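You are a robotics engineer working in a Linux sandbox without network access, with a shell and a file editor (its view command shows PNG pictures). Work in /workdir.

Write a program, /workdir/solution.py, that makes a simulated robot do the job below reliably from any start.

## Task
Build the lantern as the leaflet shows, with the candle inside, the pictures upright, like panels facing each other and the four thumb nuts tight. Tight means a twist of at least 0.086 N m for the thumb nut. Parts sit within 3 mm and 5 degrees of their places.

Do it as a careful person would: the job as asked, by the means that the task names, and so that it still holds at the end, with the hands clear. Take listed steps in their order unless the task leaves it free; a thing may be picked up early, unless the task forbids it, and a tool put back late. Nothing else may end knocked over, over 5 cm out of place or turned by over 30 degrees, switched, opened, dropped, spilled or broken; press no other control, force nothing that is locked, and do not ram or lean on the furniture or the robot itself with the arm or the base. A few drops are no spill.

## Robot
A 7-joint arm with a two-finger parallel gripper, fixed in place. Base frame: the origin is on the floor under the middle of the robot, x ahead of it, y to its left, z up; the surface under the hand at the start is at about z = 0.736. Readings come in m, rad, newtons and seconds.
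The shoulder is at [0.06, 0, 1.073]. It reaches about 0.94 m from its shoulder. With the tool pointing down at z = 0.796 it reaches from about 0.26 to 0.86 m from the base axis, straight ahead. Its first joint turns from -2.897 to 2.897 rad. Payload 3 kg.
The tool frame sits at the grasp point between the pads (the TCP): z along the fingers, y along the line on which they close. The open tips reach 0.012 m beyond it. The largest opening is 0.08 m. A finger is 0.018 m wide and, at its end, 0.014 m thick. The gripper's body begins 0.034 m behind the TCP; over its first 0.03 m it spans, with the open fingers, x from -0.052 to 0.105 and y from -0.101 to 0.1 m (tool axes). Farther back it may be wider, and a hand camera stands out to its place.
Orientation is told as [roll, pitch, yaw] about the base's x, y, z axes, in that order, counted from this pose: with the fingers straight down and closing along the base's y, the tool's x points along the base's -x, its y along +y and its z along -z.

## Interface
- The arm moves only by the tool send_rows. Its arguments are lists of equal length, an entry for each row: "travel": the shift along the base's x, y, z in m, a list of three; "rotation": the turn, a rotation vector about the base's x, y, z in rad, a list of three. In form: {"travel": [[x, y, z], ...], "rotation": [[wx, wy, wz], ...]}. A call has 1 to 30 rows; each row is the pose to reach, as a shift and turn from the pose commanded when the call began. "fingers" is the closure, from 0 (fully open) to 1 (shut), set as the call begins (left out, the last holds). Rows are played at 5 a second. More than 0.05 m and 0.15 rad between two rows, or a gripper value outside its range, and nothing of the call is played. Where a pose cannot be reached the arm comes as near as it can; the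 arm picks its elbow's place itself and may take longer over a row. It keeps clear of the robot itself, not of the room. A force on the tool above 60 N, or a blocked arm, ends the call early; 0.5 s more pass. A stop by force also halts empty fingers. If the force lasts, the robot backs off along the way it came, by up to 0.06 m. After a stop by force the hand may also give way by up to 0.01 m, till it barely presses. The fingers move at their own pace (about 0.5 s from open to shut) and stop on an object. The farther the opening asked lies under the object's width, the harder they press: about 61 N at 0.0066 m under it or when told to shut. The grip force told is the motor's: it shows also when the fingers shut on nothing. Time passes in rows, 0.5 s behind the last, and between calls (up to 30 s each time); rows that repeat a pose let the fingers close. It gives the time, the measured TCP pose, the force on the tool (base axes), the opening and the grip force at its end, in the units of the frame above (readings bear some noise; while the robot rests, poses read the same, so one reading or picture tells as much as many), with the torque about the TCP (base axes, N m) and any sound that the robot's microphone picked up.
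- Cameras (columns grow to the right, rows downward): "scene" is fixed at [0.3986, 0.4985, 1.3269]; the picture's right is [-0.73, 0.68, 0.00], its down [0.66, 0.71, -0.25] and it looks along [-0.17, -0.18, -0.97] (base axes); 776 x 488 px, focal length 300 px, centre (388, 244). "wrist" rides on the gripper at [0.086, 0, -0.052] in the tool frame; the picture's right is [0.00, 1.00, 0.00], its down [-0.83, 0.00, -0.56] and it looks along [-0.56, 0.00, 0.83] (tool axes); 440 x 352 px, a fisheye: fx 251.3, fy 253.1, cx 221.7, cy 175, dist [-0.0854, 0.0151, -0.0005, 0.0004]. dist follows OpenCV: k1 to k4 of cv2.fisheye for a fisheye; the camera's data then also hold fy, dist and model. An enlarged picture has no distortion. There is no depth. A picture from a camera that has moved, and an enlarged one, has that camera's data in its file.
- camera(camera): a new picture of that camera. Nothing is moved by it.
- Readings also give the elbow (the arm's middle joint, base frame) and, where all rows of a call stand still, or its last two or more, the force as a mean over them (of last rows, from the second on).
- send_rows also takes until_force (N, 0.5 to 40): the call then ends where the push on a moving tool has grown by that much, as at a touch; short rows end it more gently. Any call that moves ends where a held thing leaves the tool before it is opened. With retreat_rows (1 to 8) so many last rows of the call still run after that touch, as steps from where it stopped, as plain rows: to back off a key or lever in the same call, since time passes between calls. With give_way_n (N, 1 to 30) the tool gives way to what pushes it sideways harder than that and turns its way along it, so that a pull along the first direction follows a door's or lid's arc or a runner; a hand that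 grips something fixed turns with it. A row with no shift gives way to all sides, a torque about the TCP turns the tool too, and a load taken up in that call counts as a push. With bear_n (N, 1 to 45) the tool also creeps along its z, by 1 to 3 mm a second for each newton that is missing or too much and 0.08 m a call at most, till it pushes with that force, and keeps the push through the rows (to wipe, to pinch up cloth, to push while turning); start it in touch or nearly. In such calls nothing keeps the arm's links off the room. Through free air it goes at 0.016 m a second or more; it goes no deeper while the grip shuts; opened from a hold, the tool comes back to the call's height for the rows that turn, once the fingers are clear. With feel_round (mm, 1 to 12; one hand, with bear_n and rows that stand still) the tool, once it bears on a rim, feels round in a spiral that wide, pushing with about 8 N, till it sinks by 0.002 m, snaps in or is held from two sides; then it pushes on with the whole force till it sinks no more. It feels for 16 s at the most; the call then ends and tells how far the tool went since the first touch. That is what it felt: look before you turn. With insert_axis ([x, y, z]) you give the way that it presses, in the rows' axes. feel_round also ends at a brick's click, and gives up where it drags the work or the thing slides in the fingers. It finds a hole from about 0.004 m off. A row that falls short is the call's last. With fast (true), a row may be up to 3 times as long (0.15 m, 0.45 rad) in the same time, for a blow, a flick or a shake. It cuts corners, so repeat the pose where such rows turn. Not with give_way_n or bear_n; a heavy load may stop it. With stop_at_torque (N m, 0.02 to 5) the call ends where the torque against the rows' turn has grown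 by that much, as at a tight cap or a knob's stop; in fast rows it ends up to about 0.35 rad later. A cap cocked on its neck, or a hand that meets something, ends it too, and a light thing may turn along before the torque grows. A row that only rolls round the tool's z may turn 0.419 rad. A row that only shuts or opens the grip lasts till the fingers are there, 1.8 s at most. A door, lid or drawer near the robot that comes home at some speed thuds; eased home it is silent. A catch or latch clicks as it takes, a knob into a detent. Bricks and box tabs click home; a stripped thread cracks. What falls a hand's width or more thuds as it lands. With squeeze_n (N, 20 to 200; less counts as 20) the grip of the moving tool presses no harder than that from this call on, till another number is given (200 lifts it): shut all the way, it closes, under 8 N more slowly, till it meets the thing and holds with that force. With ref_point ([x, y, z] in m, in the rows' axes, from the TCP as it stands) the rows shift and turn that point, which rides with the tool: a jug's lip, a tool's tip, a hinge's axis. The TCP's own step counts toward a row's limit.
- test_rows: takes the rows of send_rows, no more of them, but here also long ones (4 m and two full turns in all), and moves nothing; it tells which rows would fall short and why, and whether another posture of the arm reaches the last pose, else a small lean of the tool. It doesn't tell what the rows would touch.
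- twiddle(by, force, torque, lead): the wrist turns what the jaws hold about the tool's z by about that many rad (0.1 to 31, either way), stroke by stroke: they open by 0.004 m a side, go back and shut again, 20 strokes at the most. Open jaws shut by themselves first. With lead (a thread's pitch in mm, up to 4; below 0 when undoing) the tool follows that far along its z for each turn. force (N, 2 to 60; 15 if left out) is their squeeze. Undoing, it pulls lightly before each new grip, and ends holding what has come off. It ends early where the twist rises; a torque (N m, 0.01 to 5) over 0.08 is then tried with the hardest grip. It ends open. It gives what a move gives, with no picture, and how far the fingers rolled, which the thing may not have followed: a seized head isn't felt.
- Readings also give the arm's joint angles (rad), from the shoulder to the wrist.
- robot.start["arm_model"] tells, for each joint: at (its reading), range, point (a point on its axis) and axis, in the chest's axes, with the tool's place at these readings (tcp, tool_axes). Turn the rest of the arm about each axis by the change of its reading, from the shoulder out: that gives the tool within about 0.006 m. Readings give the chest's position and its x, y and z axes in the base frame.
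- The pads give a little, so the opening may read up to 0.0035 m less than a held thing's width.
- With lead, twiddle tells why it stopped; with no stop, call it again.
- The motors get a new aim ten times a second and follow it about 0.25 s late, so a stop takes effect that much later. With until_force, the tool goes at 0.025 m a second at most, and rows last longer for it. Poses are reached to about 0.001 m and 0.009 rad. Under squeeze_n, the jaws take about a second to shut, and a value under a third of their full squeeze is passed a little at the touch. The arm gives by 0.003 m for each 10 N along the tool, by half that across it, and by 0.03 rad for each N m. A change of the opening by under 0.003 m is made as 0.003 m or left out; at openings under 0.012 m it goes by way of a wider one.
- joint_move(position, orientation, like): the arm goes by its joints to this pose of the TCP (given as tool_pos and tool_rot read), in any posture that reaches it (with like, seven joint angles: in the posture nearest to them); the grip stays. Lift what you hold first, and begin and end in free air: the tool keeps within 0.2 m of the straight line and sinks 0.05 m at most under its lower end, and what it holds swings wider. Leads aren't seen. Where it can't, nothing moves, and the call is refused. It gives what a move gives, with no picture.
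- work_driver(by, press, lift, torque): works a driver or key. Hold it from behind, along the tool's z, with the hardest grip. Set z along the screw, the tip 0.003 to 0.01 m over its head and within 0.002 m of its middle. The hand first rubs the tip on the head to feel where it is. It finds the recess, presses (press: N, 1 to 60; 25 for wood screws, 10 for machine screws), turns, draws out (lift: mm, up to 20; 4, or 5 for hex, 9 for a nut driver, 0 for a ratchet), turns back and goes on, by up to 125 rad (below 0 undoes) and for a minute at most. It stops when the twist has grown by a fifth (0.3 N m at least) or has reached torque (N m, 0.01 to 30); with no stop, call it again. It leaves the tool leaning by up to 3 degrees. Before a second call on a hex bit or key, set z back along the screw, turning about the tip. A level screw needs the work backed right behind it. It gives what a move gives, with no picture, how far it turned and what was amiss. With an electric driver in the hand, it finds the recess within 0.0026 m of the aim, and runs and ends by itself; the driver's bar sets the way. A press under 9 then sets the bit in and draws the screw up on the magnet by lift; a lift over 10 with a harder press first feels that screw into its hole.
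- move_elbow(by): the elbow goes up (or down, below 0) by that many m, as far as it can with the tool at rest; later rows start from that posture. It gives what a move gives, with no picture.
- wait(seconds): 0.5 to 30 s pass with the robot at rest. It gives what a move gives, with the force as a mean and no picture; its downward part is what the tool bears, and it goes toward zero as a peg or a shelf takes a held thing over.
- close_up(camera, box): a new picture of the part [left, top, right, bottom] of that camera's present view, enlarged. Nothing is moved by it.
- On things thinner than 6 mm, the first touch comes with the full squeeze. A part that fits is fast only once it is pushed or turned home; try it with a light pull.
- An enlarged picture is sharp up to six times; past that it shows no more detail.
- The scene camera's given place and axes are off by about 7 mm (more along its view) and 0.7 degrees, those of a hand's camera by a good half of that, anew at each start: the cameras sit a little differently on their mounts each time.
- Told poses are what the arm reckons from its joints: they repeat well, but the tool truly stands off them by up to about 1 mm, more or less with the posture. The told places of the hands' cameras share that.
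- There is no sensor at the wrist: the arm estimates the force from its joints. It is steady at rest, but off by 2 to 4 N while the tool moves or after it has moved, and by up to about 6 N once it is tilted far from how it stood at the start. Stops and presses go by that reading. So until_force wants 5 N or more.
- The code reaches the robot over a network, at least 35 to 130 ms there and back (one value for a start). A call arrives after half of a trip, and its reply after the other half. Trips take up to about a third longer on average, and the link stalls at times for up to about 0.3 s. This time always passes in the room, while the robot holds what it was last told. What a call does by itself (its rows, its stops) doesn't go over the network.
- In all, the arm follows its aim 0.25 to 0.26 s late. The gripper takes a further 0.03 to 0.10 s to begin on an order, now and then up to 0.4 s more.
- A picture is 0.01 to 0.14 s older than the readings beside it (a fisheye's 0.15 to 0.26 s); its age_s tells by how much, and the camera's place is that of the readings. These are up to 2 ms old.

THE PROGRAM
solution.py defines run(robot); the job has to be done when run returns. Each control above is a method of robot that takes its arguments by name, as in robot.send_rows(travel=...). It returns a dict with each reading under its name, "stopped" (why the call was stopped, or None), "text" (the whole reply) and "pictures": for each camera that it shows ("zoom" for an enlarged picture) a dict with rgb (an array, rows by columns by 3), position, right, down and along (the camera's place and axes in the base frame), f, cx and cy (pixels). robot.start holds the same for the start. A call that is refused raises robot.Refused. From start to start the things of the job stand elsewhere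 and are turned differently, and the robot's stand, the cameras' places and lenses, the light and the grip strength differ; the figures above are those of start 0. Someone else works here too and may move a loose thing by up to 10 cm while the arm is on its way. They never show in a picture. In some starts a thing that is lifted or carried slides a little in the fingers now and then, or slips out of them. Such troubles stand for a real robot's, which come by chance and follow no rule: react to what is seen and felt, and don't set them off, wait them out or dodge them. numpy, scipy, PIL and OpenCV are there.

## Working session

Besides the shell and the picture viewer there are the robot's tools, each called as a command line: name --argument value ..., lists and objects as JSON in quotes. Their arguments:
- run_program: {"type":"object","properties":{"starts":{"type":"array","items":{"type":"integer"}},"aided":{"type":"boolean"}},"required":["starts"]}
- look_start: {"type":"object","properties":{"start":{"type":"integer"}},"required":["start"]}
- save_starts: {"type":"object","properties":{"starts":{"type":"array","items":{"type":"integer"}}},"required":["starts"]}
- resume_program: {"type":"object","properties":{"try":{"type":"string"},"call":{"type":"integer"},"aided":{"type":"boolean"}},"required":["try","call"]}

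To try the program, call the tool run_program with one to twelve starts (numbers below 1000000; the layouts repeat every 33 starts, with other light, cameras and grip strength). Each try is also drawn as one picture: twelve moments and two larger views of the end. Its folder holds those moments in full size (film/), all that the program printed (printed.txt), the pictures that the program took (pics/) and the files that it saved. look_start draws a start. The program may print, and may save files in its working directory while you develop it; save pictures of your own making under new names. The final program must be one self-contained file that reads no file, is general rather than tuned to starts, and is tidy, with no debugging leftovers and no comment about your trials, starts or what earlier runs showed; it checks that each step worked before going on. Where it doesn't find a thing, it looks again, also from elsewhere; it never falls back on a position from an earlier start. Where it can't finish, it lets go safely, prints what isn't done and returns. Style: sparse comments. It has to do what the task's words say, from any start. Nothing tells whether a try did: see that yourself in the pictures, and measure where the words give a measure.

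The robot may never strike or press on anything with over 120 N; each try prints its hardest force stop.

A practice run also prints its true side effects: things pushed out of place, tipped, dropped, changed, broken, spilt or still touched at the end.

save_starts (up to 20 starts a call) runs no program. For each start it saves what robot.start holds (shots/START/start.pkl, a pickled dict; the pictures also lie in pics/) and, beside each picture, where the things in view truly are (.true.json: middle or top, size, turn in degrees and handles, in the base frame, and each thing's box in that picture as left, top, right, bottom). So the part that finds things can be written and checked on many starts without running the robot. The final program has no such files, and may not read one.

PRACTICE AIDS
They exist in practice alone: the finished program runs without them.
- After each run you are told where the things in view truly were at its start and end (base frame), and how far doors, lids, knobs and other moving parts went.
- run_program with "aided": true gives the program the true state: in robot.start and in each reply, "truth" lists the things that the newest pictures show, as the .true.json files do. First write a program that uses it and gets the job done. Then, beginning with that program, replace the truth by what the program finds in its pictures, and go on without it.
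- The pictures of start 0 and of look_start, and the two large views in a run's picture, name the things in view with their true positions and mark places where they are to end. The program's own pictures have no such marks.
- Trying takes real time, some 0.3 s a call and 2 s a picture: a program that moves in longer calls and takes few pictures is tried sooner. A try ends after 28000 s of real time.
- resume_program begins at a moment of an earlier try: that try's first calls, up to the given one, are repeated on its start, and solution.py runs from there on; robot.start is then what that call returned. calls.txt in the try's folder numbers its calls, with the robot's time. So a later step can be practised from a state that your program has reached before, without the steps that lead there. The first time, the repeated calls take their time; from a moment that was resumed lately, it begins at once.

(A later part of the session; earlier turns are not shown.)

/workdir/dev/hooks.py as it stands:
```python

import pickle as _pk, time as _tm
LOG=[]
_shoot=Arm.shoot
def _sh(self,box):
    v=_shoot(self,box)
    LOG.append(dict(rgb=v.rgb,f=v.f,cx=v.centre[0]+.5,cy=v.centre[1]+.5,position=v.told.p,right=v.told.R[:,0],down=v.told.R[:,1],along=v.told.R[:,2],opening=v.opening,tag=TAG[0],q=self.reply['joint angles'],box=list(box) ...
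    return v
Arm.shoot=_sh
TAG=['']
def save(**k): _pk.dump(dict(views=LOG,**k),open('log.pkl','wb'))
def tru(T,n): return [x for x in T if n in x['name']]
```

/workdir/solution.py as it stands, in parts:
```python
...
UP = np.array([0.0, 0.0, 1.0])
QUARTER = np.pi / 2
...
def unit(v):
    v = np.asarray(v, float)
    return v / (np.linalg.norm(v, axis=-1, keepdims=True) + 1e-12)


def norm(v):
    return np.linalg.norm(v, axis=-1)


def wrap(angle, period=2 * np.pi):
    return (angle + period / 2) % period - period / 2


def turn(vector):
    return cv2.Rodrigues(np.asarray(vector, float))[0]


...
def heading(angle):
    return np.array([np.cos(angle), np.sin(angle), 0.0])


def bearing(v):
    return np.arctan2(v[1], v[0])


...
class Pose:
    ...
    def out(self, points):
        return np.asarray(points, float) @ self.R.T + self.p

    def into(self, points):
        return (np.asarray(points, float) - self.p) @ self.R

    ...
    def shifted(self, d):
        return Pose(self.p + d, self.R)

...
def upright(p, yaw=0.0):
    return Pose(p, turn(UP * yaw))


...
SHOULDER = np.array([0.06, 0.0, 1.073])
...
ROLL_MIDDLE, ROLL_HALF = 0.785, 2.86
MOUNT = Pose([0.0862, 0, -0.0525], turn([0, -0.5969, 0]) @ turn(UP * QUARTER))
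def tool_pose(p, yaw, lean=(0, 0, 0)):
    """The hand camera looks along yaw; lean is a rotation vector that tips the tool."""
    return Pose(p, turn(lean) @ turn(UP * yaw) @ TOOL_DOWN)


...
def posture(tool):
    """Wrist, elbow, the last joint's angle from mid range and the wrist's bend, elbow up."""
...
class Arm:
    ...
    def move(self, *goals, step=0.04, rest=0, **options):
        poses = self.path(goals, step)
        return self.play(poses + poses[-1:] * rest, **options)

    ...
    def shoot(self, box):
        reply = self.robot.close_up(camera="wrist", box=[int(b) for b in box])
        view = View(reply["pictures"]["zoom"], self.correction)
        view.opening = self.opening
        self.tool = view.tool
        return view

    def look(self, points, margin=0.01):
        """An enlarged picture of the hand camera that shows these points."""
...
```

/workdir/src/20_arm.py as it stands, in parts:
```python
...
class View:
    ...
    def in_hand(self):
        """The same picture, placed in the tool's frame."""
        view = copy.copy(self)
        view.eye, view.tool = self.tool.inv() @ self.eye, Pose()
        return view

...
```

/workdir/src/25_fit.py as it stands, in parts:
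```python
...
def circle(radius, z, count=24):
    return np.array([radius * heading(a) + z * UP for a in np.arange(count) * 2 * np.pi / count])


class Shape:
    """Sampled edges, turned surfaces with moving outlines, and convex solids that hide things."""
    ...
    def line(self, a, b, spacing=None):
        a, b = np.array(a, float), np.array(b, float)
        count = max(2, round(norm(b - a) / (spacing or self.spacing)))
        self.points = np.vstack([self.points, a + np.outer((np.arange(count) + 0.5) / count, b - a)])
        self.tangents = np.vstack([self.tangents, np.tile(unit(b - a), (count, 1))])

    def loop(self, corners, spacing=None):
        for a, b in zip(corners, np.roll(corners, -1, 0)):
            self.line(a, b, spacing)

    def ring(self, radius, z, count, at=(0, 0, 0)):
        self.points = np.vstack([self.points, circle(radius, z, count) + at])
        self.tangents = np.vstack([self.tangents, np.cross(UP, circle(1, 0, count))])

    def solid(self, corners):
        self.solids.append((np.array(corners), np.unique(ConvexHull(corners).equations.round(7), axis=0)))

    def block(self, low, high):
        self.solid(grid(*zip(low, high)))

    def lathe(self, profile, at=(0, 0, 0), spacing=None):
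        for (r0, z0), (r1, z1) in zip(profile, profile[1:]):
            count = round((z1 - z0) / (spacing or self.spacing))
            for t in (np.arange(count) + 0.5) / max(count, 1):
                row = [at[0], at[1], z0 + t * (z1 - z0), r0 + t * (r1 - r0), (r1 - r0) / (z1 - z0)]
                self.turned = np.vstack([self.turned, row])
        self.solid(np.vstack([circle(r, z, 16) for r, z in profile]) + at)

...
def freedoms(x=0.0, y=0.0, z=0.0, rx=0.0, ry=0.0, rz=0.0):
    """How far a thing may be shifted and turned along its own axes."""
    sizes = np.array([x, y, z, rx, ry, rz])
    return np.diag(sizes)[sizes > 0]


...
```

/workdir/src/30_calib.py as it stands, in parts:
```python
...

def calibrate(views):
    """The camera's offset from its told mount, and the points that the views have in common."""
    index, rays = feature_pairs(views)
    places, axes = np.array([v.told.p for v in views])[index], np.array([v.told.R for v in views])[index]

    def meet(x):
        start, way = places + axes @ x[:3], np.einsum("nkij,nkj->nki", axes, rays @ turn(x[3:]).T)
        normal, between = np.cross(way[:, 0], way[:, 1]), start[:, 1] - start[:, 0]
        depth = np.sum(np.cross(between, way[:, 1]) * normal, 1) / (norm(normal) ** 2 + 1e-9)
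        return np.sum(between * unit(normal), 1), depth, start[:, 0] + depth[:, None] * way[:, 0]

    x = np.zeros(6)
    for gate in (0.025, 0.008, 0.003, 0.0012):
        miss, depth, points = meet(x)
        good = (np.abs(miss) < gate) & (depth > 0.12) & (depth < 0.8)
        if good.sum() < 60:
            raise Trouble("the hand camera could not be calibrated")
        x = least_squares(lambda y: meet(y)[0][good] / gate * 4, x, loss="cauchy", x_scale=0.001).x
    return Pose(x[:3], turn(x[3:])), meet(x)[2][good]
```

View /workdir/v/a.png

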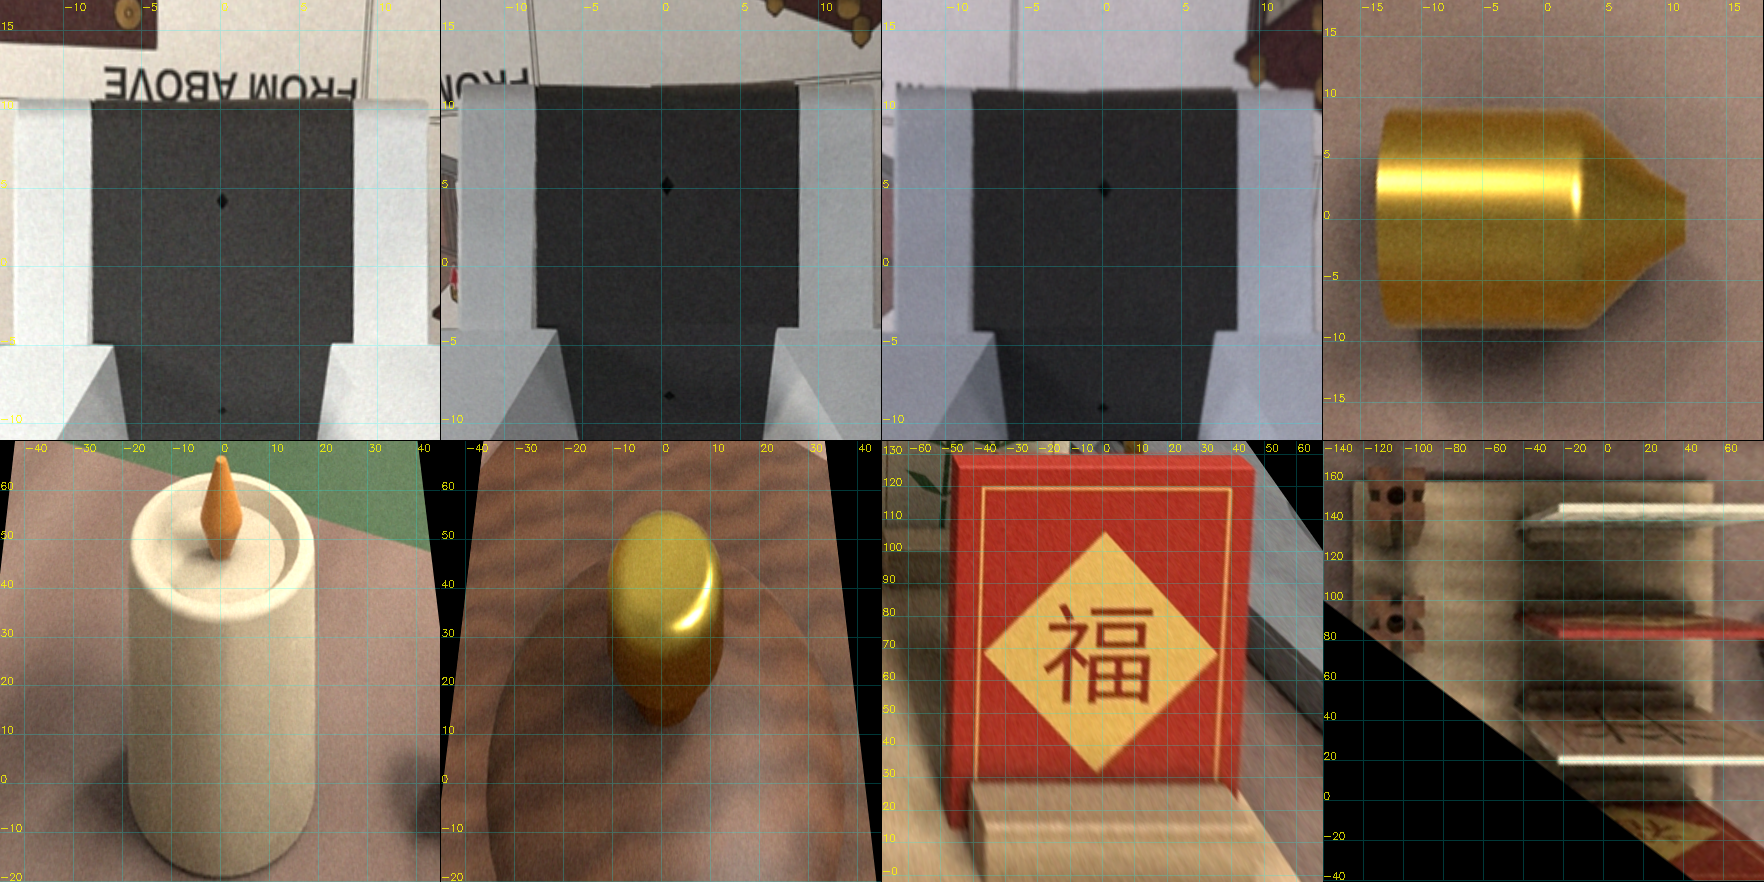

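```bash
cd /workdir; cat > src/27_parts.py <<'E'
# ---------------------------------------------------------------- the parts, each with its origin under its middle

PLATE, SEAT, ROD_TOP = 0.024, 0.020, 0.162
RODS = SQUARE * 0.052
POST_LENGTH, PANEL_HEIGHT, ROOF_PLATE, BOARD = 0.125, 0.12, 0.008, 0.008
NUT_RADIUS, NUT_BODY = 0.009, 0.016


def box_shape(half, height, spacing):
    shape = Shape(spacing)
    foot = SQUARE * half
    shape.loop(foot + UP * height)
    shape.loop(foot)
    for corner in foot:
        shape.line(corner, corner + UP * height)
    shape.solid(np.vstack([foot, foot + UP * height]))
    return shape


def base_shape():
    shape = box_shape(0.07, PLATE, 0.008)
    shape.ring(0.02, PLATE, 32)
    for rod in RODS:
        shape.loop(rod + SQUARE * 0.0106 + UP * PLATE, 0.004)
        shape.lathe([(0.0028, PLATE), (0.0028, 0.152)], rod)
        shape.lathe([(0.003, 0.152), (0.003, 0.161), (0.002, ROD_TOP)], rod, 0.003)
        shape.ring(0.002, ROD_TOP, 10, rod)
    return shape


def post_shape():
    shape = Shape(0.012)
    side = [[0.01, -0.01, 0], [0.01, -0.0021, 0], [0.0058, -0.0021, 0], [0.0058, 0.0021, 0], [0.01, 0.0021, 0]]
    section = np.vstack([upright([0, 0, 0], k * QUARTER).out(side) for k in range(4)])
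    for z in (0, POST_LENGTH):
        shape.loop(section + UP * z, 0.002)
        shape.ring(0.0033, z, 16)
    for corner in section[np.abs(section).max(1) > 0.009]:
        shape.line(corner, corner + UP * POST_LENGTH)
    shape.block([-0.0058, -0.0058, 0], [0.0058, 0.0058, POST_LENGTH])
    for corner in SQUARE:
        shape.block(corner * 0.0021, corner * 0.01 + UP * POST_LENGTH)
    return shape


def roof_shape():
    shape = box_shape(0.07, ROOF_PLATE, 0.006)
    for rod in RODS:
        shape.ring(0.0036, ROOF_PLATE, 16, rod)
    shape.ring(0.036, ROOF_PLATE, 24)
    shape.solid(np.vstack([circle(0.035, ROOF_PLATE, 12), circle(0.008, 0.02, 12)]))
    shape.lathe([(0.01, 0.027), (0.012, 0.029), (0.012, 0.042), (0.01, 0.045)], spacing=0.006)
    return shape


def candle_shape():
    shape = Shape(0.004)
    shape.lathe([(0.019, 0), (0.019, 0.047)])
    shape.ring(0.019, 0.0, 24)
    shape.ring(0.019, 0.047, 24)
    shape.ring(0.015, 0.0478, 24)
    shape.lathe([(0.002, 0.047), (0.0044, 0.054), (0.0008, 0.066)])
    return shape


def nut_shape():
    shape = Shape(0.0015)
    shape.lathe([(NUT_RADIUS, 0), (NUT_RADIUS, NUT_BODY), (0.0036, 0.021)])
    shape.lathe([(0.0036, 0.021), (0.0017, 0.024)])
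    shape.ring(NUT_RADIUS, 0, 32)
    shape.ring(0.0032, 0, 10)
    shape.ring(NUT_RADIUS, NUT_BODY, 24)
    shape.ring(0.0017, 0.024, 6)
    return shape


def pad_shape():
    shape = Shape(0.0005)
    for side in (1, -1):
        shape.line([0.00875, side * 0.0083, -0.005], [0.00875, side * 0.0083, 0.0095])
        shape.line([0.00875, side * 0.001, 0.0099], [0.00875, side * 0.0125, 0.01])
        shape.line([0.00875, side * 0.007, -0.0056], [0.00875, side * 0.0125, -0.0056])
    return shape


RACK_ROWS = np.arange(4) * 0.045 - 0.0675
RACK_POSTS = [Pose([-0.067, y, BOARD]) for y in RACK_ROWS]
RACK_PANELS = [Pose([0.035, y, BOARD]) for y in RACK_ROWS]


def rack_shape(filled):
    shape = box_shape(0.09, BOARD, 0.02)
    for post, panel in zip(RACK_POSTS, RACK_PANELS):
        shape.block(panel.p - [0.04, 0.009, 0], panel.p + [0.04, 0.009, 0.025])
        shape.block(post.p - [0.003, 0.003, 0], post.p + [0.003, 0.003, 0.025])
        for at, half, height in [(post.p, 0.01, POST_LENGTH), (panel.p, [0.045, 0.0015, 0], PANEL_HEIGHT)] * filled:
            foot = at + SQUARE * half
            shape.loop(foot + UP * height, 0.01)
            for corner in foot:
                shape.line(corner, corner + UP * height)
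            shape.solid(np.vstack([foot, foot + UP * height]))
    return shape


BASE, POST, ROOF, CANDLE, NUT, PADS = base_shape(), post_shape(), roof_shape(), candle_shape(), nut_shape(), pad_shape()
PANEL, RACK, FULL_RACK = box_shape([0.045, 0.0015, 0], PANEL_HEIGHT, 0.004), rack_shape(False), rack_shape(True)


E
python3 - <<'E'
s=open('src/30_calib.py').read()
s=s.replace("def calibrate(views):","def calibrate(views, pad_view):")
s=s.replace('''    def meet(x):''','''    pads, share = fit(PADS, Pose(), [pad_view.in_hand()], freedoms(0.009, 0.009, 0.009, rx=0.02), step=0.0006)
    pad_middle = np.array([0.00875, 0, 0.002])
    pad_ray = unit(MOUNT.into(pads.out(pad_middle)))

    def pad_miss(x):
        return np.cross(turn(x[3:]) @ pad_ray, MOUNT.into(pad_middle) - x[:3]) * (share > 0.5) / 0.00005

    def meet(x):''').replace("lambda y: meet(y)[0][good] / gate * 4, x, loss=\"cauchy\", x_scale=0.001","lambda y: np.r_[np.arcsinh(meet(y)[0][good] / gate * 4), pad_miss(y)], x, x_scale=0.001")
open('src/30_calib.py','w').write(s)
E
cat > dev/e1.py <<'E'
def cam_pose(c,yaw,pitch):
    t=tool_pose([0,0,0],yaw,heading(yaw+QUARTER)*pitch)
    t=t.shifted(c-t.out(MOUNT.p))
    while norm(posture(t)[0]-SHOULDER)>0.69: t=t.shifted(-0.01*heading(bearing(t.p-SHOULDER)))
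    while norm((t.p-SHOULDER)[:2])<0.38: t=t.shifted(0.01*heading(bearing(t.p-SHOULDER)))
    return t
def run(robot):
    a=Arm(robot); T=robot.start['truth']
    red=tru(T,'red')[0]; z=tru(T,'base')[0]['foot_top_z'][0]
    K=upright(red['centre'][:2]+[z],np.radians(red['yaw']))@Pose([-.035,.0687,0])
    def go(t,**k):
        s=a.move(t,rest=5,**k)
        if s or abs(a.reply['joint angles'][2])>1.0 or norm(a.tool.p-t.p)>.002: print(s,a.reply['joint angles'])
    az=bearing(a.tool.p-SHOULDER)
    TAG[0]='wide'
    for d in (0,0.7,-0.7):
        go(tool_pose(SHOULDER+0.42*heading(az+d)+UP*0.02,az+d,heading(az+d+QUARTER)*-0.2)); a.shoot([70,40,374,250])
    TAG[0]='rack'
    c=K.out([.035,-.04,.07])+np.random.randn(3)*[.02,.02,0]; az=bearing(c-SHOULDER)
    for d in (-0.7,0.7):
        go(cam_pose(c+UP*.37-.17*heading(az+d),az+d,0.3)); a.look(c,.2)
    TAG[0]='survey'
    mid=K.out([0.11,-0.1,0])
    for x,y,p in ((-0.1,-0.26,.1),(-0.08,0.03,.1),(0.16,0.1,.1),(0.33,0.01,.1),(0.3,-0.26,.1),(0.11,-0.16,.3)):
        c=K.out([x,y,0.43]); m=bearing(c-SHOULDER)+ROLL_MIDDLE
        yaw=m+np.clip(wrap(bearing(mid-c)-m),-2.5,2.5)
        go(cam_pose(c,yaw,p))
        for b in ([45,25,235,215],[208,25,398,215],[125,140,319,325]): a.shoot(b)
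    TAG[0]='finger'
    a.move(a.aim,rest=4,fingers=1); a.look(a.tool.out([0.009,0,0.002]),0.018)
    save(truth=T,start={k:v for k,v in robot.start.items()})
E
cat src/*.py dev/hooks.py dev/e1.py > solution.py
```

```text
(no output)
```

run_program --starts '[0,1,3,5,9,13,16,20,21,25,26,30]' --aided true

```text
start 0: the program ran to its end; ended at 51 s after 37 calls; force stops 0; side effects: none; picture: runs/010_start0/film.png
truly, at the start (base frame, m): lantern base middle [0.467, 0.509, 0.817], turned -11.0 degrees; battery candle middle [0.613, 0.524, 0.769], turned 157.0 degrees; lantern roof middle [0.266, 0.473, 0.758], turned -8.0 degrees; grooved post middle [0.207, 0.604, 0.806], turned -8.0 degrees; red lantern panel middle [0.309, 0.589, 0.804], turned -8.0 degrees; grooved post middle [0.213, 0.649, 0.806], turned -8.0 degrees; cream lantern panel middle [0.315, 0.633, 0.804], turned -8.0 degrees; grooved post middle [0.219, 0.693, 0.806], turned -8.0 degrees; red lantern panel middle [0.321, 0.678, 0.804], turned -8.0 degrees; grooved post middle [0.225, 0.738, 0.806], turned -8.0 degrees; cream lantern panel middle [0.327, 0.722, 0.804], turned -8.0 degrees; thumb nut middle [0.444, 0.35, 0.745], turned 43.0 degrees; thumb nut middle [0.443, 0.689, 0.745], turned -63.0 degrees; thumb nut middle [0.535, 0.291, 0.745], turned -29.0 degrees; thumb nut middle [0.46, 0.629, 0.745], turned -61.0 degrees; small pitcher middle [0.126, 0.507, 0.763], turned -7.0 degrees
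truly, at the end (base frame, m): lantern base middle [0.467, 0.509, 0.817], turned -11.0 degrees; battery candle middle [0.613, 0.524, 0.769], turned 157.0 degrees; lantern roof middle [0.266, 0.473, 0.758], turned -8.0 degrees; grooved post middle [0.207, 0.604, 0.806], turned -8.0 degrees; red lantern panel middle [0.309, 0.589, 0.804], turned -8.0 degrees; grooved post middle [0.213, 0.649, 0.806], turned -8.0 degrees; cream lantern panel middle [0.315, 0.633, 0.804], turned -8.0 degrees; grooved post middle [0.219, 0.693, 0.806], turned -8.0 degrees; red lantern panel middle [0.321, 0.678, 0.804], turned -8.0 degrees; grooved post middle [0.225, 0.738, 0.806], turned -8.0 degrees; cream lantern panel middle [0.327, 0.722, 0.804], turned -8.0 degrees; thumb nut middle [0.444, 0.35, 0.745], turned 43.0 degrees; thumb nut middle [0.443, 0.689, 0.745], turned -63.0 degrees; thumb nut middle [0.535, 0.291, 0.745], turned -29.0 degrees; thumb nut middle [0.46, 0.629, 0.745], turned -61.0 degrees; parts rack middle [0.283, 0.662, 0.752], turned -8.0 degrees

start 1: the program ran to its end; ended at 53 s after 37 calls; force stops 0; side effects: none; picture: runs/010_start1/film.png
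truly, at the start (base frame, m): lantern base middle [0.693, 0.226, 0.828], turned -50.0 degrees; battery candle middle [0.849, 0.251, 0.78], turned -99.0 degrees; lantern roof middle [0.487, 0.256, 0.769], turned -44.0 degrees; grooved post middle [0.508, 0.408, 0.817], turned -45.0 degrees; red lantern panel middle [0.579, 0.334, 0.815], turned -45.0 degrees; grooved post middle [0.54, 0.44, 0.817], turned -45.0 degrees; cream lantern panel middle [0.611, 0.365, 0.815], turned -45.0 degrees; grooved post middle [0.572, 0.471, 0.817], turned -45.0 degrees; red lantern panel middle [0.643, 0.397, 0.815], turned -45.0 degrees; grooved post middle [0.604, 0.503, 0.817], turned -45.0 degrees; cream lantern panel middle [0.675, 0.428, 0.815], turned -45.0 degrees; thumb nut middle [0.454, 0.371, 0.756], turned 118.0 degrees; thumb nut middle [0.79, 0.14, 0.756], turned 76.0 degrees; thumb nut middle [0.767, 0.088, 0.756], turned -133.0 degrees; thumb nut middle [0.557, 0.1, 0.756], turned 105.0 degrees; small pitcher middle [0.411, 0.413, 0.774], turned -44.0 degrees
truly, at the end (base frame, m): lantern base middle [0.693, 0.226, 0.828], turned -50.0 degrees; battery candle middle [0.849, 0.251, 0.78], turned -99.0 degrees; lantern roof middle [0.487, 0.256, 0.769], turned -44.0 degrees; grooved post middle [0.508, 0.408, 0.817], turned -45.0 degrees; red lantern panel middle [0.579, 0.334, 0.815], turned -45.0 degrees; grooved post middle [0.54, 0.44, 0.817], turned -45.0 degrees; cream lantern panel middle [0.611, 0.365, 0.815], turned -45.0 degrees; grooved post middle [0.572, 0.471, 0.817], turned -45.0 degrees; red lantern panel middle [0.643, 0.397, 0.815], turned -45.0 degrees; grooved post middle [0.604, 0.503, 0.817], turned -45.0 degrees; cream lantern panel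 middle [0.675, 0.428, 0.815], turned -45.0 degrees; thumb nut middle [0.454, 0.371, 0.756], turned 118.0 degrees; thumb nut middle [0.79, 0.14, 0.756], turned 76.0 degrees; thumb nut middle [0.767, 0.088, 0.756], turned -133.0 degrees; thumb nut middle [0.557, 0.1, 0.756], turned 105.0 degrees; parts rack middle [0.604, 0.407, 0.763], turned -45.0 degrees

start 3: the program ran to its end; ended at 52 s after 37 calls; force stops 0; side effects: none; picture: runs/010_start3/film.png
truly, at the start (base frame, m): lantern base middle [0.518, 0.504, 0.812], turned 103.0 degrees; battery candle middle [0.531, 0.689, 0.764], turned 156.0 degrees; lantern roof middle [0.285, 0.474, 0.753], turned -26.0 degrees; grooved post middle [0.221, 0.624, 0.801], turned -16.0 degrees; red lantern panel middle [0.32, 0.594, 0.799], turned -16.0 degrees; grooved post middle [0.233, 0.667, 0.801], turned -16.0 degrees; cream lantern panel middle [0.332, 0.637, 0.799], turned -16.0 degrees; grooved post middle [0.246, 0.71, 0.801], turned -16.0 degrees; red lantern panel middle [0.344, 0.681, 0.799], turned -16.0 degrees; grooved post middle [0.258, 0.754, 0.801], turned -16.0 degrees; cream lantern panel middle [0.357, 0.724, 0.799], turned -16.0 degrees; thumb nut middle [0.549, 0.635, 0.74], turned -26.0 degrees; thumb nut middle [0.187, 0.565, 0.74], turned 121.0 degrees; thumb nut middle [0.402, 0.383, 0.74], turned -81.0 degrees; thumb nut middle [0.461, 0.377, 0.74], turned 99.0 degrees
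truly, at the end (base frame, m): lantern base middle [0.518, 0.504, 0.812], turned 103.0 degrees; battery candle middle [0.531, 0.689, 0.764], turned 156.0 degrees; lantern roof middle [0.285, 0.474, 0.753], turned -26.0 degrees; grooved post middle [0.221, 0.624, 0.801], turned -16.0 degrees; red lantern panel middle [0.32, 0.594, 0.799], turned -16.0 degrees; grooved post middle [0.233, 0.667, 0.801], turned -16.0 degrees; cream lantern panel middle [0.332, 0.637, 0.799], turned -16.0 degrees; grooved post middle [0.246, 0.71, 0.801], turned -16.0 degrees; red lantern panel middle [0.344, 0.681, 0.799], turned -16.0 degrees; grooved post middle [0.258, 0.754, 0.801], turned -16.0 degrees; cream lantern panel middle [0.357, 0.724, 0.799], turned -16.0 degrees; thumb nut middle [0.549, 0.635, 0.74], turned -26.0 degrees; thumb nut middle [0.187, 0.565, 0.74], turned 121.0 degrees; thumb nut middle [0.402, 0.383, 0.74], turned -81.0 degrees; thumb nut middle [0.461, 0.377, 0.74], turned 99.0 degrees; parts rack middle [0.305, 0.67, 0.747], turned -16.0 degrees
None [0.476, 0.904, 1.077, 1.028, -0.789, 1.477, -2.859]
None [-0.166, 0.162, 1.018, 1.873, -0.25, 1.218, -1.223]

start 5: the program ran to its end; ended at 52 s after 37 calls; force stops 0; side effects: none; picture: runs/010_start5/film.png
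truly, at the start (base frame, m): lantern base middle [0.649, 0.301, 0.811], turned 37.0 degrees; battery candle middle [0.457, 0.279, 0.763], turned 60.0 degrees; lantern roof middle [0.273, 0.362, 0.753], turned -43.0 degrees; grooved post middle [0.342, 0.474, 0.801], turned -39.0 degrees; red lantern panel middle [0.421, 0.408, 0.798], turned -39.0 degrees; grooved post middle [0.37, 0.509, 0.801], turned -39.0 degrees; cream lantern panel middle [0.449, 0.444, 0.798], turned -39.0 degrees; grooved post middle [0.398, 0.544, 0.801], turned -39.0 degrees; red lantern panel middle [0.477, 0.479, 0.798], turned -39.0 degrees; grooved post middle [0.426, 0.58, 0.801], turned -39.0 degrees; cream lantern panel middle [0.505, 0.514, 0.798], turned -39.0 degrees; thumb nut middle [0.535, 0.178, 0.739], turned -65.0 degrees; thumb nut middle [0.362, 0.276, 0.739], turned -45.0 degrees; thumb nut middle [0.573, 0.408, 0.739], turned 85.0 degrees; thumb nut middle [0.474, 0.171, 0.739], turned -91.0 degrees; tasting cup middle [0.069, 0.497, 0.749], turned -38.0 degrees
truly, at the end (base frame, m): lantern base middle [0.649, 0.301, 0.811], turned 37.0 degrees; battery candle middle [0.457, 0.279, 0.763], turned 60.0 degrees; lantern roof middle [0.273, 0.362, 0.753], turned -43.0 degrees; grooved post middle [0.342, 0.474, 0.801], turned -39.0 degrees; red lantern panel middle [0.421, 0.408, 0.798], turned -39.0 degrees; grooved post middle [0.37, 0.509, 0.801], turned -39.0 degrees; cream lantern panel middle [0.449, 0.444, 0.798], turned -39.0 degrees; grooved post middle [0.398, 0.544, 0.801], turned -39.0 degrees; red lantern panel middle [0.477, 0.479, 0.798], turned -39.0 degrees; grooved post middle [0.426, 0.58, 0.801], turned -39.0 degrees; cream lantern panel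 middle [0.505, 0.514, 0.798], turned -39.0 degrees; thumb nut middle [0.535, 0.178, 0.739], turned -65.0 degrees; thumb nut middle [0.362, 0.276, 0.739], turned -45.0 degrees; thumb nut middle [0.573, 0.408, 0.739], turned 85.0 degrees; thumb nut middle [0.474, 0.171, 0.739], turned -91.0 degrees; parts rack middle [0.437, 0.484, 0.747], turned -39.0 degrees
None [2.808, -0.716, -0.675, 2.583, -0.545, 1.018, 0.431]
None [1.845, -0.731, -0.984, 2.419, -0.744, 1.087, 0.616]
None [2.676, -0.293, -1.716, 1.904, -0.079, 1.421, 0.979]
None [2.522, -0.489, -1.571, 1.888, -0.653, 1.562, -0.3]
None [1.901, -0.501, -0.881, 2.299, -0.304, 1.258, 1.342]
None [1.55, 0.637, -1.007, 1.382, 0.627, 1.464, 1.328]
None [0.988, 0.391, -0.405, 1.524, 0.192, 1.154, -3.128]
None [0.991, 0.401, -0.606, 1.557, 0.187, 1.154, -2.449]
None [1.148, -0.173, -0.709, 2.142, -0.248, 1.148, -1.107]
None [1.272, 0.304, -0.661, 1.665, 0.08, 1.527, -0.192]

start 9: the program ran to its end; ended at 51 s after 37 calls; force stops 0; side effects: none; picture: runs/010_start9/film.png
truly, at the start (base frame, m): lantern base middle [0.675, 0.522, 0.83], turned -5.0 degrees; battery candle middle [0.661, 0.394, 0.782], turned 59.0 degrees; lantern roof middle [0.461, 0.396, 0.771], turned -6.0 degrees; grooved post middle [0.359, 0.514, 0.819], turned 8.0 degrees; red lantern panel middle [0.461, 0.527, 0.817], turned 8.0 degrees; grooved post middle [0.353, 0.558, 0.819], turned 8.0 degrees; cream lantern panel middle [0.455, 0.571, 0.817], turned 8.0 degrees; grooved post middle [0.346, 0.603, 0.819], turned 8.0 degrees; red lantern panel middle [0.448, 0.616, 0.817], turned 8.0 degrees; grooved post middle [0.34, 0.647, 0.819], turned 8.0 degrees; cream lantern panel middle [0.442, 0.66, 0.817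], turned 8.0 degrees; thumb nut middle [0.335, 0.362, 0.758], turned -167.0 degrees; thumb nut middle [0.313, 0.427, 0.758], turned -83.0 degrees; thumb nut middle [0.553, 0.598, 0.758], turned -144.0 degrees; thumb nut middle [0.724, 0.396, 0.758], turned 138.0 degrees; tea caddy middle [0.182, 0.536, 0.777], turned 3.0 degrees
truly, at the end (base frame, m): lantern base middle [0.675, 0.522, 0.83], turned -5.0 degrees; battery candle middle [0.661, 0.394, 0.782], turned 59.0 degrees; lantern roof middle [0.461, 0.396, 0.771], turned -6.0 degrees; grooved post middle [0.359, 0.514, 0.819], turned 8.0 degrees; red lantern panel middle [0.461, 0.527, 0.817], turned 8.0 degrees; grooved post middle [0.353, 0.558, 0.819], turned 8.0 degrees; cream lantern panel middle [0.455, 0.571, 0.817], turned 8.0 degrees; grooved post middle [0.346, 0.603, 0.819], turned 8.0 degrees; red lantern panel middle [0.448, 0.616, 0.817], turned 8.0 degrees; grooved post middle [0.34, 0.647, 0.819], turned 8.0 degrees; cream lantern panel middle [0.442, 0.66, 0.817], turned 8.0 degrees; thumb nut middle [0.335, 0.362, 0.758], turned -167.0 degrees; thumb nut middle [0.313, 0.427, 0.758], turned -83.0 degrees; thumb nut middle [0.553, 0.598, 0.758], turned -144.0 degrees; thumb nut middle [0.724, 0.396, 0.758], turned 138.0 degrees; parts rack middle [0.417, 0.59, 0.765], turned 8.0 degrees
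None [2.733, -0.656, -0.63, 2.571, -0.48, 0.969, 0.37]
None [1.735, -0.843, -0.927, 2.498, -0.784, 1.138, 0.607]
None [1.646, 0.37, -0.787, 1.55, 0.422, 1.593, 0.576]
None [1.485, 0.335, -0.684, 1.578, -0.016, 1.496, -0.822]
None [1.536, -0.054, -0.714, 1.974, -0.037, 1.314, 0.07]
None [1.543, 0.501, -0.742, 1.381, 0.435, 1.426, 1.271]
None [0.967, 0.67, -0.068, 0.993, 0.065, 1.381, -3.309]
None [0.885, 0.679, -0.204, 0.991, 0.124, 1.381, -3.005]
None [0.82, 0.707, -0.379, 0.963, 0.157, 1.457, -2.039]
None [1.204, 0.681, -0.539, 1.063, 0.079, 1.641, -0.942]

start 13: the program ran to its end; ended at 52 s after 37 calls; force stops 0; side effects: none; picture: runs/010_start13/film.png
truly, at the start (base frame, m): lantern base middle [0.619, 0.612, 0.83], turned 172.0 degrees; battery candle middle [0.647, 0.459, 0.782], turned -62.0 degrees; lantern roof middle [0.352, 0.452, 0.771], turned -9.0 degrees; grooved post middle [0.307, 0.575, 0.819], turned 15.0 degrees; red lantern panel middle [0.407, 0.601, 0.817], turned 15.0 degrees; grooved post middle [0.295, 0.619, 0.819], turned 15.0 degrees; cream lantern panel middle [0.395, 0.644, 0.817], turned 15.0 degrees; grooved post middle [0.283, 0.662, 0.819], turned 15.0 degrees; red lantern panel middle [0.383, 0.687, 0.817], turned 15.0 degrees; grooved post middle [0.272, 0.706, 0.819], turned 15.0 degrees; cream lantern panel middle [0.371, 0.731, 0.817], turned 15.0 degrees; thumb nut middle [0.49, 0.485, 0.758], turned -172.0 degrees; thumb nut middle [0.478, 0.532, 0.758], turned 48.0 degrees; thumb nut middle [0.534, 0.439, 0.758], turned 29.0 degrees; thumb nut middle [0.578, 0.472, 0.758], turned 30.0 degrees; tasting cup middle [0.087, 0.394, 0.767], turned 5.0 degrees
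truly, at the end (base frame, m): lantern base middle [0.619, 0.612, 0.83], turned 172.0 degrees; battery candle middle [0.647, 0.459, 0.782], turned -62.0 degrees; lantern roof middle [0.352, 0.452, 0.771], turned -9.0 degrees; grooved post middle [0.307, 0.575, 0.819], turned 15.0 degrees; red lantern panel middle [0.407, 0.601, 0.817], turned 15.0 degrees; grooved post middle [0.295, 0.619, 0.819], turned 15.0 degrees; cream lantern panel middle [0.395, 0.644, 0.817], turned 15.0 degrees; grooved post middle [0.283, 0.662, 0.819], turned 15.0 degrees; red lantern panel middle [0.383, 0.687, 0.817], turned 15.0 degrees; grooved post middle [0.272, 0.706, 0.819], turned 15.0 degrees; cream lantern panel middle [0.371, 0.731, 0.817], turned 15.0 degrees; thumb nut middle [0.49, 0.485, 0.758], turned -172.0 degrees; thumb nut middle [0.478, 0.532, 0.758], turned 48.0 degrees; thumb nut middle [0.534, 0.439, 0.758], turned 29.0 degrees; thumb nut middle [0.578, 0.472, 0.758], turned 30.0 degrees; parts rack middle [0.355, 0.658, 0.765], turned 15.0 degrees
None [2.786, -0.702, -0.661, 2.581, -0.525, 1.005, 0.408]
None [1.798, -0.754, -0.958, 2.443, -0.747, 1.094, 0.607]
None [1.461, 0.674, -0.6, 1.044, 0.506, 1.787, 0.639]
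None [1.367, 0.634, -0.524, 1.107, 0.056, 1.651, -0.822]
None [1.562, 0.14, -0.684, 1.785, 0.07, 1.354, 0.03]
None [1.47, 0.709, -0.67, 1.028, 0.51, 1.574, 1.326]
None [1.033, 0.792, -0.023, 0.787, 0.052, 1.459, -3.264]
None [0.953, 0.817, -0.175, 0.754, 0.134, 1.473, -2.948]
None [0.874, 0.843, -0.333, 0.719, 0.162, 1.545, -1.963]
None [1.257, 0.784, -0.524, 0.885, 0.096, 1.702, -0.908]

start 16: the program ran to its end; ended at 55 s after 37 calls; force stops 0; side effects: none; picture: runs/010_start16/film.png
truly, at the start (base frame, m): lantern base middle [0.671, 0.61, 0.828], turned -14.0 degrees; battery candle middle [0.525, 0.566, 0.78], turned -10.0 degrees; lantern roof middle [0.407, 0.435, 0.769], turned -1.0 degrees; grooved post middle [0.3, 0.57, 0.817], turned -8.0 degrees; red lantern panel middle [0.402, 0.554, 0.815], turned -8.0 degrees; grooved post middle [0.306, 0.614, 0.817], turned -8.0 degrees; cream lantern panel middle [0.408, 0.599, 0.815], turned -8.0 degrees; grooved post middle [0.312, 0.659, 0.817], turned -8.0 degrees; red lantern panel middle [0.414, 0.643, 0.815], turned -8.0 degrees; grooved post middle [0.318, 0.703, 0.817], turned -8.0 degrees; cream lantern panel middle [0.42, 0.688, 0.815], turned -8.0 degrees; thumb nut middle [0.308, 0.426, 0.756], turned 99.0 degrees; thumb nut middle [0.697, 0.394, 0.756], turned -39.0 degrees; thumb nut middle [0.622, 0.451, 0.756], turned 124.0 degrees; thumb nut middle [0.646, 0.372, 0.756], turned -162.0 degrees; small pitcher middle [0.227, 0.492, 0.775], turned -1.0 degrees
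truly, at the end (base frame, m): lantern base middle [0.671, 0.61, 0.828], turned -14.0 degrees; battery candle middle [0.525, 0.566, 0.78], turned -10.0 degrees; lantern roof middle [0.407, 0.435, 0.769], turned -1.0 degrees; grooved post middle [0.3, 0.57, 0.817], turned -8.0 degrees; red lantern panel middle [0.402, 0.554, 0.815], turned -8.0 degrees; grooved post middle [0.306, 0.614, 0.817], turned -8.0 degrees; cream lantern panel middle [0.408, 0.599, 0.815], turned -8.0 degrees; grooved post middle [0.312, 0.659, 0.817], turned -8.0 degrees; red lantern panel middle [0.414, 0.643, 0.815], turned -8.0 degrees; grooved post middle [0.318, 0.703, 0.817], turned -8.0 degrees; cream lantern panel middle [0.42, 0.688, 0.815], turned -8.0 degrees; thumb nut middle [0.308, 0.426, 0.756], turned 99.0 degrees; thumb nut middle [0.697, 0.394, 0.756], turned -39.0 degrees; thumb nut middle [0.622, 0.451, 0.756], turned 124.0 degrees; thumb nut middle [0.646, 0.372, 0.756], turned -162.0 degrees; parts rack middle [0.377, 0.627, 0.763], turned -8.0 degrees

start 20: the program ran to its end; ended at 50 s after 37 calls; force stops 0; side effects: none; picture: runs/010_start20/film.png
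truly, at the start (base frame, m): lantern base middle [0.433, -0.723, 0.825], turned -98.0 degrees; battery candle middle [0.262, -0.73, 0.777], turned 10.0 degrees; lantern roof middle [0.28, -0.497, 0.766], turned -91.0 degrees; grooved post middle [0.406, -0.415, 0.814], turned -80.0 degrees; red lantern panel middle [0.423, -0.516, 0.812], turned -80.0 degrees; grooved post middle [0.45, -0.407, 0.814], turned -80.0 degrees; cream lantern panel middle [0.467, -0.508, 0.812], turned -80.0 degrees; grooved post middle [0.495, -0.399, 0.814], turned -80.0 degrees; red lantern panel middle [0.511, -0.501, 0.812], turned -80.0 degrees; grooved post middle [0.539, -0.391, 0.814], turned -80.0 degrees; cream lantern panel middle [0.555, -0.493, 0.812], turned -80.0 degrees; thumb nut middle [0.191, -0.74, 0.753], turned -35.0 degrees; thumb nut middle [0.328, -0.648, 0.753], turned 55.0 degrees; thumb nut middle [0.319, -0.754, 0.753], turned 129.0 degrees; thumb nut middle [0.283, -0.62, 0.753], turned 157.0 degrees; tea caddy middle [0.452, -0.227, 0.772], turned -95.0 degrees
truly, at the end (base frame, m): lantern base middle [0.433, -0.723, 0.825], turned -98.0 degrees; battery candle middle [0.262, -0.73, 0.777], turned 10.0 degrees; lantern roof middle [0.28, -0.497, 0.766], turned -91.0 degrees; grooved post middle [0.406, -0.415, 0.814], turned -80.0 degrees; red lantern panel middle [0.423, -0.516, 0.812], turned -80.0 degrees; grooved post middle [0.45, -0.407, 0.814], turned -80.0 degrees; cream lantern panel middle [0.467, -0.508, 0.812], turned -80.0 degrees; grooved post middle [0.495, -0.399, 0.814], turned -80.0 degrees; red lantern panel middle [0.511, -0.501, 0.812], turned -80.0 degrees; grooved post middle [0.539, -0.391, 0.814], turned -80.0 degrees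; cream lantern panel middle [0.555, -0.493, 0.812], turned -80.0 degrees; thumb nut middle [0.191, -0.74, 0.753], turned -35.0 degrees; thumb nut middle [0.328, -0.648, 0.753], turned 55.0 degrees; thumb nut middle [0.319, -0.754, 0.753], turned 129.0 degrees; thumb nut middle [0.283, -0.62, 0.753], turned 157.0 degrees; parts rack middle [0.485, -0.47, 0.76], turned -80.0 degrees

start 21: the program ran to its end; ended at 53 s after 37 calls; force stops 0; side effects: none; picture: runs/010_start21/film.png
truly, at the start (base frame, m): lantern base middle [0.574, -0.431, 0.812], turned -86.0 degrees; battery candle middle [0.438, -0.598, 0.764], turned 24.0 degrees; lantern roof middle [0.389, -0.272, 0.754], turned -80.0 degrees; grooved post middle [0.508, -0.187, 0.802], turned -78.0 degrees; red lantern panel middle [0.529, -0.288, 0.799], turned -78.0 degrees; grooved post middle [0.552, -0.177, 0.802], turned -78.0 degrees; cream lantern panel middle [0.573, -0.278, 0.799], turned -78.0 degrees; grooved post middle [0.596, -0.167, 0.802], turned -78.0 degrees; red lantern panel middle [0.617, -0.268, 0.799], turned -78.0 degrees; grooved post middle [0.64, -0.158, 0.802], turned -78.0 degrees; cream lantern panel middle [0.661, -0.259, 0.799], turned -78.0 degrees; thumb nut middle [0.319, -0.181, 0.74], turned 17.0 degrees; thumb nut middle [0.531, -0.583, 0.74], turned 166.0 degrees; thumb nut middle [0.588, -0.575, 0.74], turned 77.0 degrees; thumb nut middle [0.69, -0.543, 0.74], turned -79.0 degrees; parts rack middle [0.589, -0.238, 0.748], turned -78.0 degrees
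truly, at the end (base frame, m): lantern base middle [0.574, -0.431, 0.812], turned -86.0 degrees; battery candle middle [0.438, -0.598, 0.764], turned 24.0 degrees; lantern roof middle [0.389, -0.272, 0.754], turned -80.0 degrees; grooved post middle [0.508, -0.187, 0.802], turned -78.0 degrees; red lantern panel middle [0.529, -0.288, 0.799], turned -78.0 degrees; grooved post middle [0.552, -0.177, 0.802], turned -78.0 degrees; cream lantern panel middle [0.573, -0.278, 0.799], turned -78.0 degrees; grooved post middle [0.596, -0.167, 0.802], turned -78.0 degrees; red lantern panel middle [0.617, -0.268, 0.799], turned -78.0 degrees; grooved post middle [0.64, -0.158, 0.802], turned -78.0 degrees; cream lantern panel middle [0.661, -0.259, 0.799], turned -78.0 degrees; thumb nut middle [0.319, -0.181, 0.74], turned 17.0 degrees; thumb nut middle [0.531, -0.583, 0.74], turned 166.0 degrees; thumb nut middle [0.588, -0.575, 0.74], turned 77.0 degrees; thumb nut middle [0.69, -0.543, 0.74], turned -79.0 degrees; parts rack middle [0.589, -0.238, 0.748], turned -78.0 degrees
None [-1.372, 0.574, 1.079, 1.543, -0.529, 1.237, -3.002]

start 25: the program ran to its end; ended at 53 s after 37 calls; force stops 0; side effects: none; picture: runs/010_start25/film.png
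truly, at the start (base frame, m): lantern base middle [0.583, 0.112, 0.815], turned -76.0 degrees; battery candle middle [0.382, 0.092, 0.767], turned -35.0 degrees; lantern roof middle [0.428, 0.26, 0.757], turned -95.0 degrees; grooved post middle [0.548, 0.378, 0.805], turned -78.0 degrees; red lantern panel middle [0.568, 0.277, 0.802], turned -78.0 degrees; grooved post middle [0.592, 0.388, 0.805], turned -78.0 degrees; cream lantern panel middle [0.612, 0.287, 0.802], turned -78.0 degrees; grooved post middle [0.636, 0.397, 0.805], turned -78.0 degrees; red lantern panel middle [0.656, 0.296, 0.802], turned -78.0 degrees; grooved post middle [0.68, 0.407, 0.805], turned -78.0 degrees; cream lantern panel middle [0.7, 0.306, 0.802], turned -78.0 degrees; thumb nut middle [0.54, -0.015, 0.743], turned 59.0 degrees; thumb nut middle [0.732, 0.197, 0.743], turned 80.0 degrees; thumb nut middle [0.472, 0.148, 0.743], turned -153.0 degrees; thumb nut middle [0.59, -0.012, 0.743], turned 126.0 degrees; small pitcher middle [0.442, 0.426, 0.762], turned -76.0 degrees
truly, at the end (base frame, m): lantern base middle [0.583, 0.112, 0.815], turned -76.0 degrees; battery candle middle [0.382, 0.092, 0.767], turned -35.0 degrees; lantern roof middle [0.428, 0.26, 0.757], turned -95.0 degrees; grooved post middle [0.548, 0.378, 0.805], turned -78.0 degrees; red lantern panel middle [0.568, 0.277, 0.802], turned -78.0 degrees; grooved post middle [0.592, 0.388, 0.805], turned -78.0 degrees; cream lantern panel middle [0.612, 0.287, 0.802], turned -78.0 degrees; grooved post middle [0.636, 0.397, 0.805], turned -78.0 degrees; red lantern panel middle [0.656, 0.296, 0.802], turned -78.0 degrees; grooved post middle [0.68, 0.407, 0.805], turned -78.0 degrees; cream lantern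 panel middle [0.7, 0.306, 0.802], turned -78.0 degrees; thumb nut middle [0.54, -0.015, 0.743], turned 59.0 degrees; thumb nut middle [0.732, 0.197, 0.743], turned 80.0 degrees; thumb nut middle [0.472, 0.148, 0.743], turned -153.0 degrees; thumb nut middle [0.59, -0.012, 0.743], turned 126.0 degrees; parts rack middle [0.628, 0.326, 0.751], turned -78.0 degrees

start 26: the program ran to its end; ended at 53 s after 37 calls; force stops 0; side effects: none; picture: runs/010_start26/film.png
truly, at the start (base frame, m): lantern base middle [0.599, 0.592, 0.811], turned -146.0 degrees; battery candle middle [0.44, 0.694, 0.763], turned 68.0 degrees; lantern roof middle [0.307, 0.46, 0.753], turned 105.0 degrees; grooved post middle [0.22, 0.576, 0.801], turned 12.0 degrees; red lantern panel middle [0.321, 0.595, 0.798], turned 12.0 degrees; grooved post middle [0.211, 0.62, 0.801], turned 12.0 degrees; cream lantern panel middle [0.312, 0.639, 0.798], turned 12.0 degrees; grooved post middle [0.202, 0.664, 0.801], turned 12.0 degrees; red lantern panel middle [0.303, 0.683, 0.798], turned 12.0 degrees; grooved post middle [0.193, 0.708, 0.801], turned 12.0 degrees; cream lantern panel middle [0.294, 0.727, 0.798], turned 12.0 degrees; thumb nut middle [0.463, 0.624, 0.739], turned 7.0 degrees; thumb nut middle [0.474, 0.38, 0.739], turned 111.0 degrees; thumb nut middle [0.428, 0.413, 0.739], turned 15.0 degrees; thumb nut middle [0.47, 0.518, 0.739], turned -57.0 degrees; small pitcher middle [0.148, 0.47, 0.758], turned 11.0 degrees
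truly, at the end (base frame, m): lantern base middle [0.599, 0.592, 0.811], turned -146.0 degrees; battery candle middle [0.44, 0.694, 0.763], turned 68.0 degrees; lantern roof middle [0.307, 0.46, 0.753], turned 105.0 degrees; grooved post middle [0.22, 0.576, 0.801], turned 12.0 degrees; red lantern panel middle [0.321, 0.595, 0.798], turned 12.0 degrees; grooved post middle [0.211, 0.62, 0.801], turned 12.0 degrees; cream lantern panel middle [0.312, 0.639, 0.798], turned 12.0 degrees; grooved post middle [0.202, 0.664, 0.801], turned 12.0 degrees; red lantern panel middle [0.303, 0.683, 0.798], turned 12.0 degrees; grooved post middle [0.193, 0.708, 0.801], turned 12.0 degrees; cream lantern panel middle [0.294, 0.727, 0.798], turned 12.0 degrees; thumb nut middle [0.463, 0.624, 0.739], turned 7.0 degrees; thumb nut middle [0.474, 0.38, 0.739], turned 111.0 degrees; thumb nut middle [0.428, 0.413, 0.739], turned 15.0 degrees; thumb nut middle [0.47, 0.518, 0.739], turned -57.0 degrees; parts rack middle [0.273, 0.655, 0.747], turned 12.0 degrees
None [2.094, 0.401, -1.04, 1.66, 0.506, 1.555, 0.49]

start 30: the program ran to its end; ended at 48 s after 37 calls; force stops 0; side effects: none; picture: runs/010_start30/film.png
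truly, at the start (base frame, m): lantern base middle [0.631, -0.662, 0.827], turned -75.0 degrees; battery candle middle [0.386, -0.644, 0.779], turned 57.0 degrees; lantern roof middle [0.349, -0.44, 0.768], turned -84.0 degrees; grooved post middle [0.504, -0.415, 0.816], turned -74.0 degrees; red lantern panel middle [0.53, -0.515, 0.814], turned -74.0 degrees; grooved post middle [0.547, -0.403, 0.816], turned -74.0 degrees; cream lantern panel middle [0.574, -0.502, 0.814], turned -74.0 degrees; grooved post middle [0.591, -0.391, 0.816], turned -74.0 degrees; red lantern panel middle [0.617, -0.49, 0.814], turned -74.0 degrees; grooved post middle [0.634, -0.378, 0.816], turned -74.0 degrees; cream lantern panel middle [0.66, -0.478, 0.814], turned -74.0 degrees; thumb nut middle [0.382, -0.697, 0.755], turned -174.0 degrees; thumb nut middle [0.443, -0.387, 0.755], turned 113.0 degrees; thumb nut middle [0.468, -0.727, 0.755], turned 33.0 degrees; thumb nut middle [0.471, -0.683, 0.755], turned 86.0 degrees; tea caddy middle [0.512, -0.226, 0.774], turned -84.0 degrees
truly, at the end (base frame, m): lantern base middle [0.631, -0.662, 0.827], turned -75.0 degrees; battery candle middle [0.386, -0.644, 0.779], turned 57.0 degrees; lantern roof middle [0.349, -0.44, 0.768], turned -84.0 degrees; grooved post middle [0.504, -0.415, 0.816], turned -74.0 degrees; red lantern panel middle [0.53, -0.515, 0.814], turned -74.0 degrees; grooved post middle [0.547, -0.403, 0.816], turned -74.0 degrees; cream lantern panel middle [0.574, -0.502, 0.814], turned -74.0 degrees; grooved post middle [0.591, -0.391, 0.816], turned -74.0 degrees; red lantern panel middle [0.617, -0.49, 0.814], turned -74.0 degrees; grooved post middle [0.634, -0.378, 0.816], turned -74.0 degrees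; cream lantern panel middle [0.66, -0.478, 0.814], turned -74.0 degrees; thumb nut middle [0.382, -0.697, 0.755], turned -174.0 degrees; thumb nut middle [0.443, -0.387, 0.755], turned 113.0 degrees; thumb nut middle [0.468, -0.727, 0.755], turned 33.0 degrees; thumb nut middle [0.471, -0.683, 0.755], turned 86.0 degrees; parts rack middle [0.588, -0.462, 0.762], turned -74.0 degrees
```

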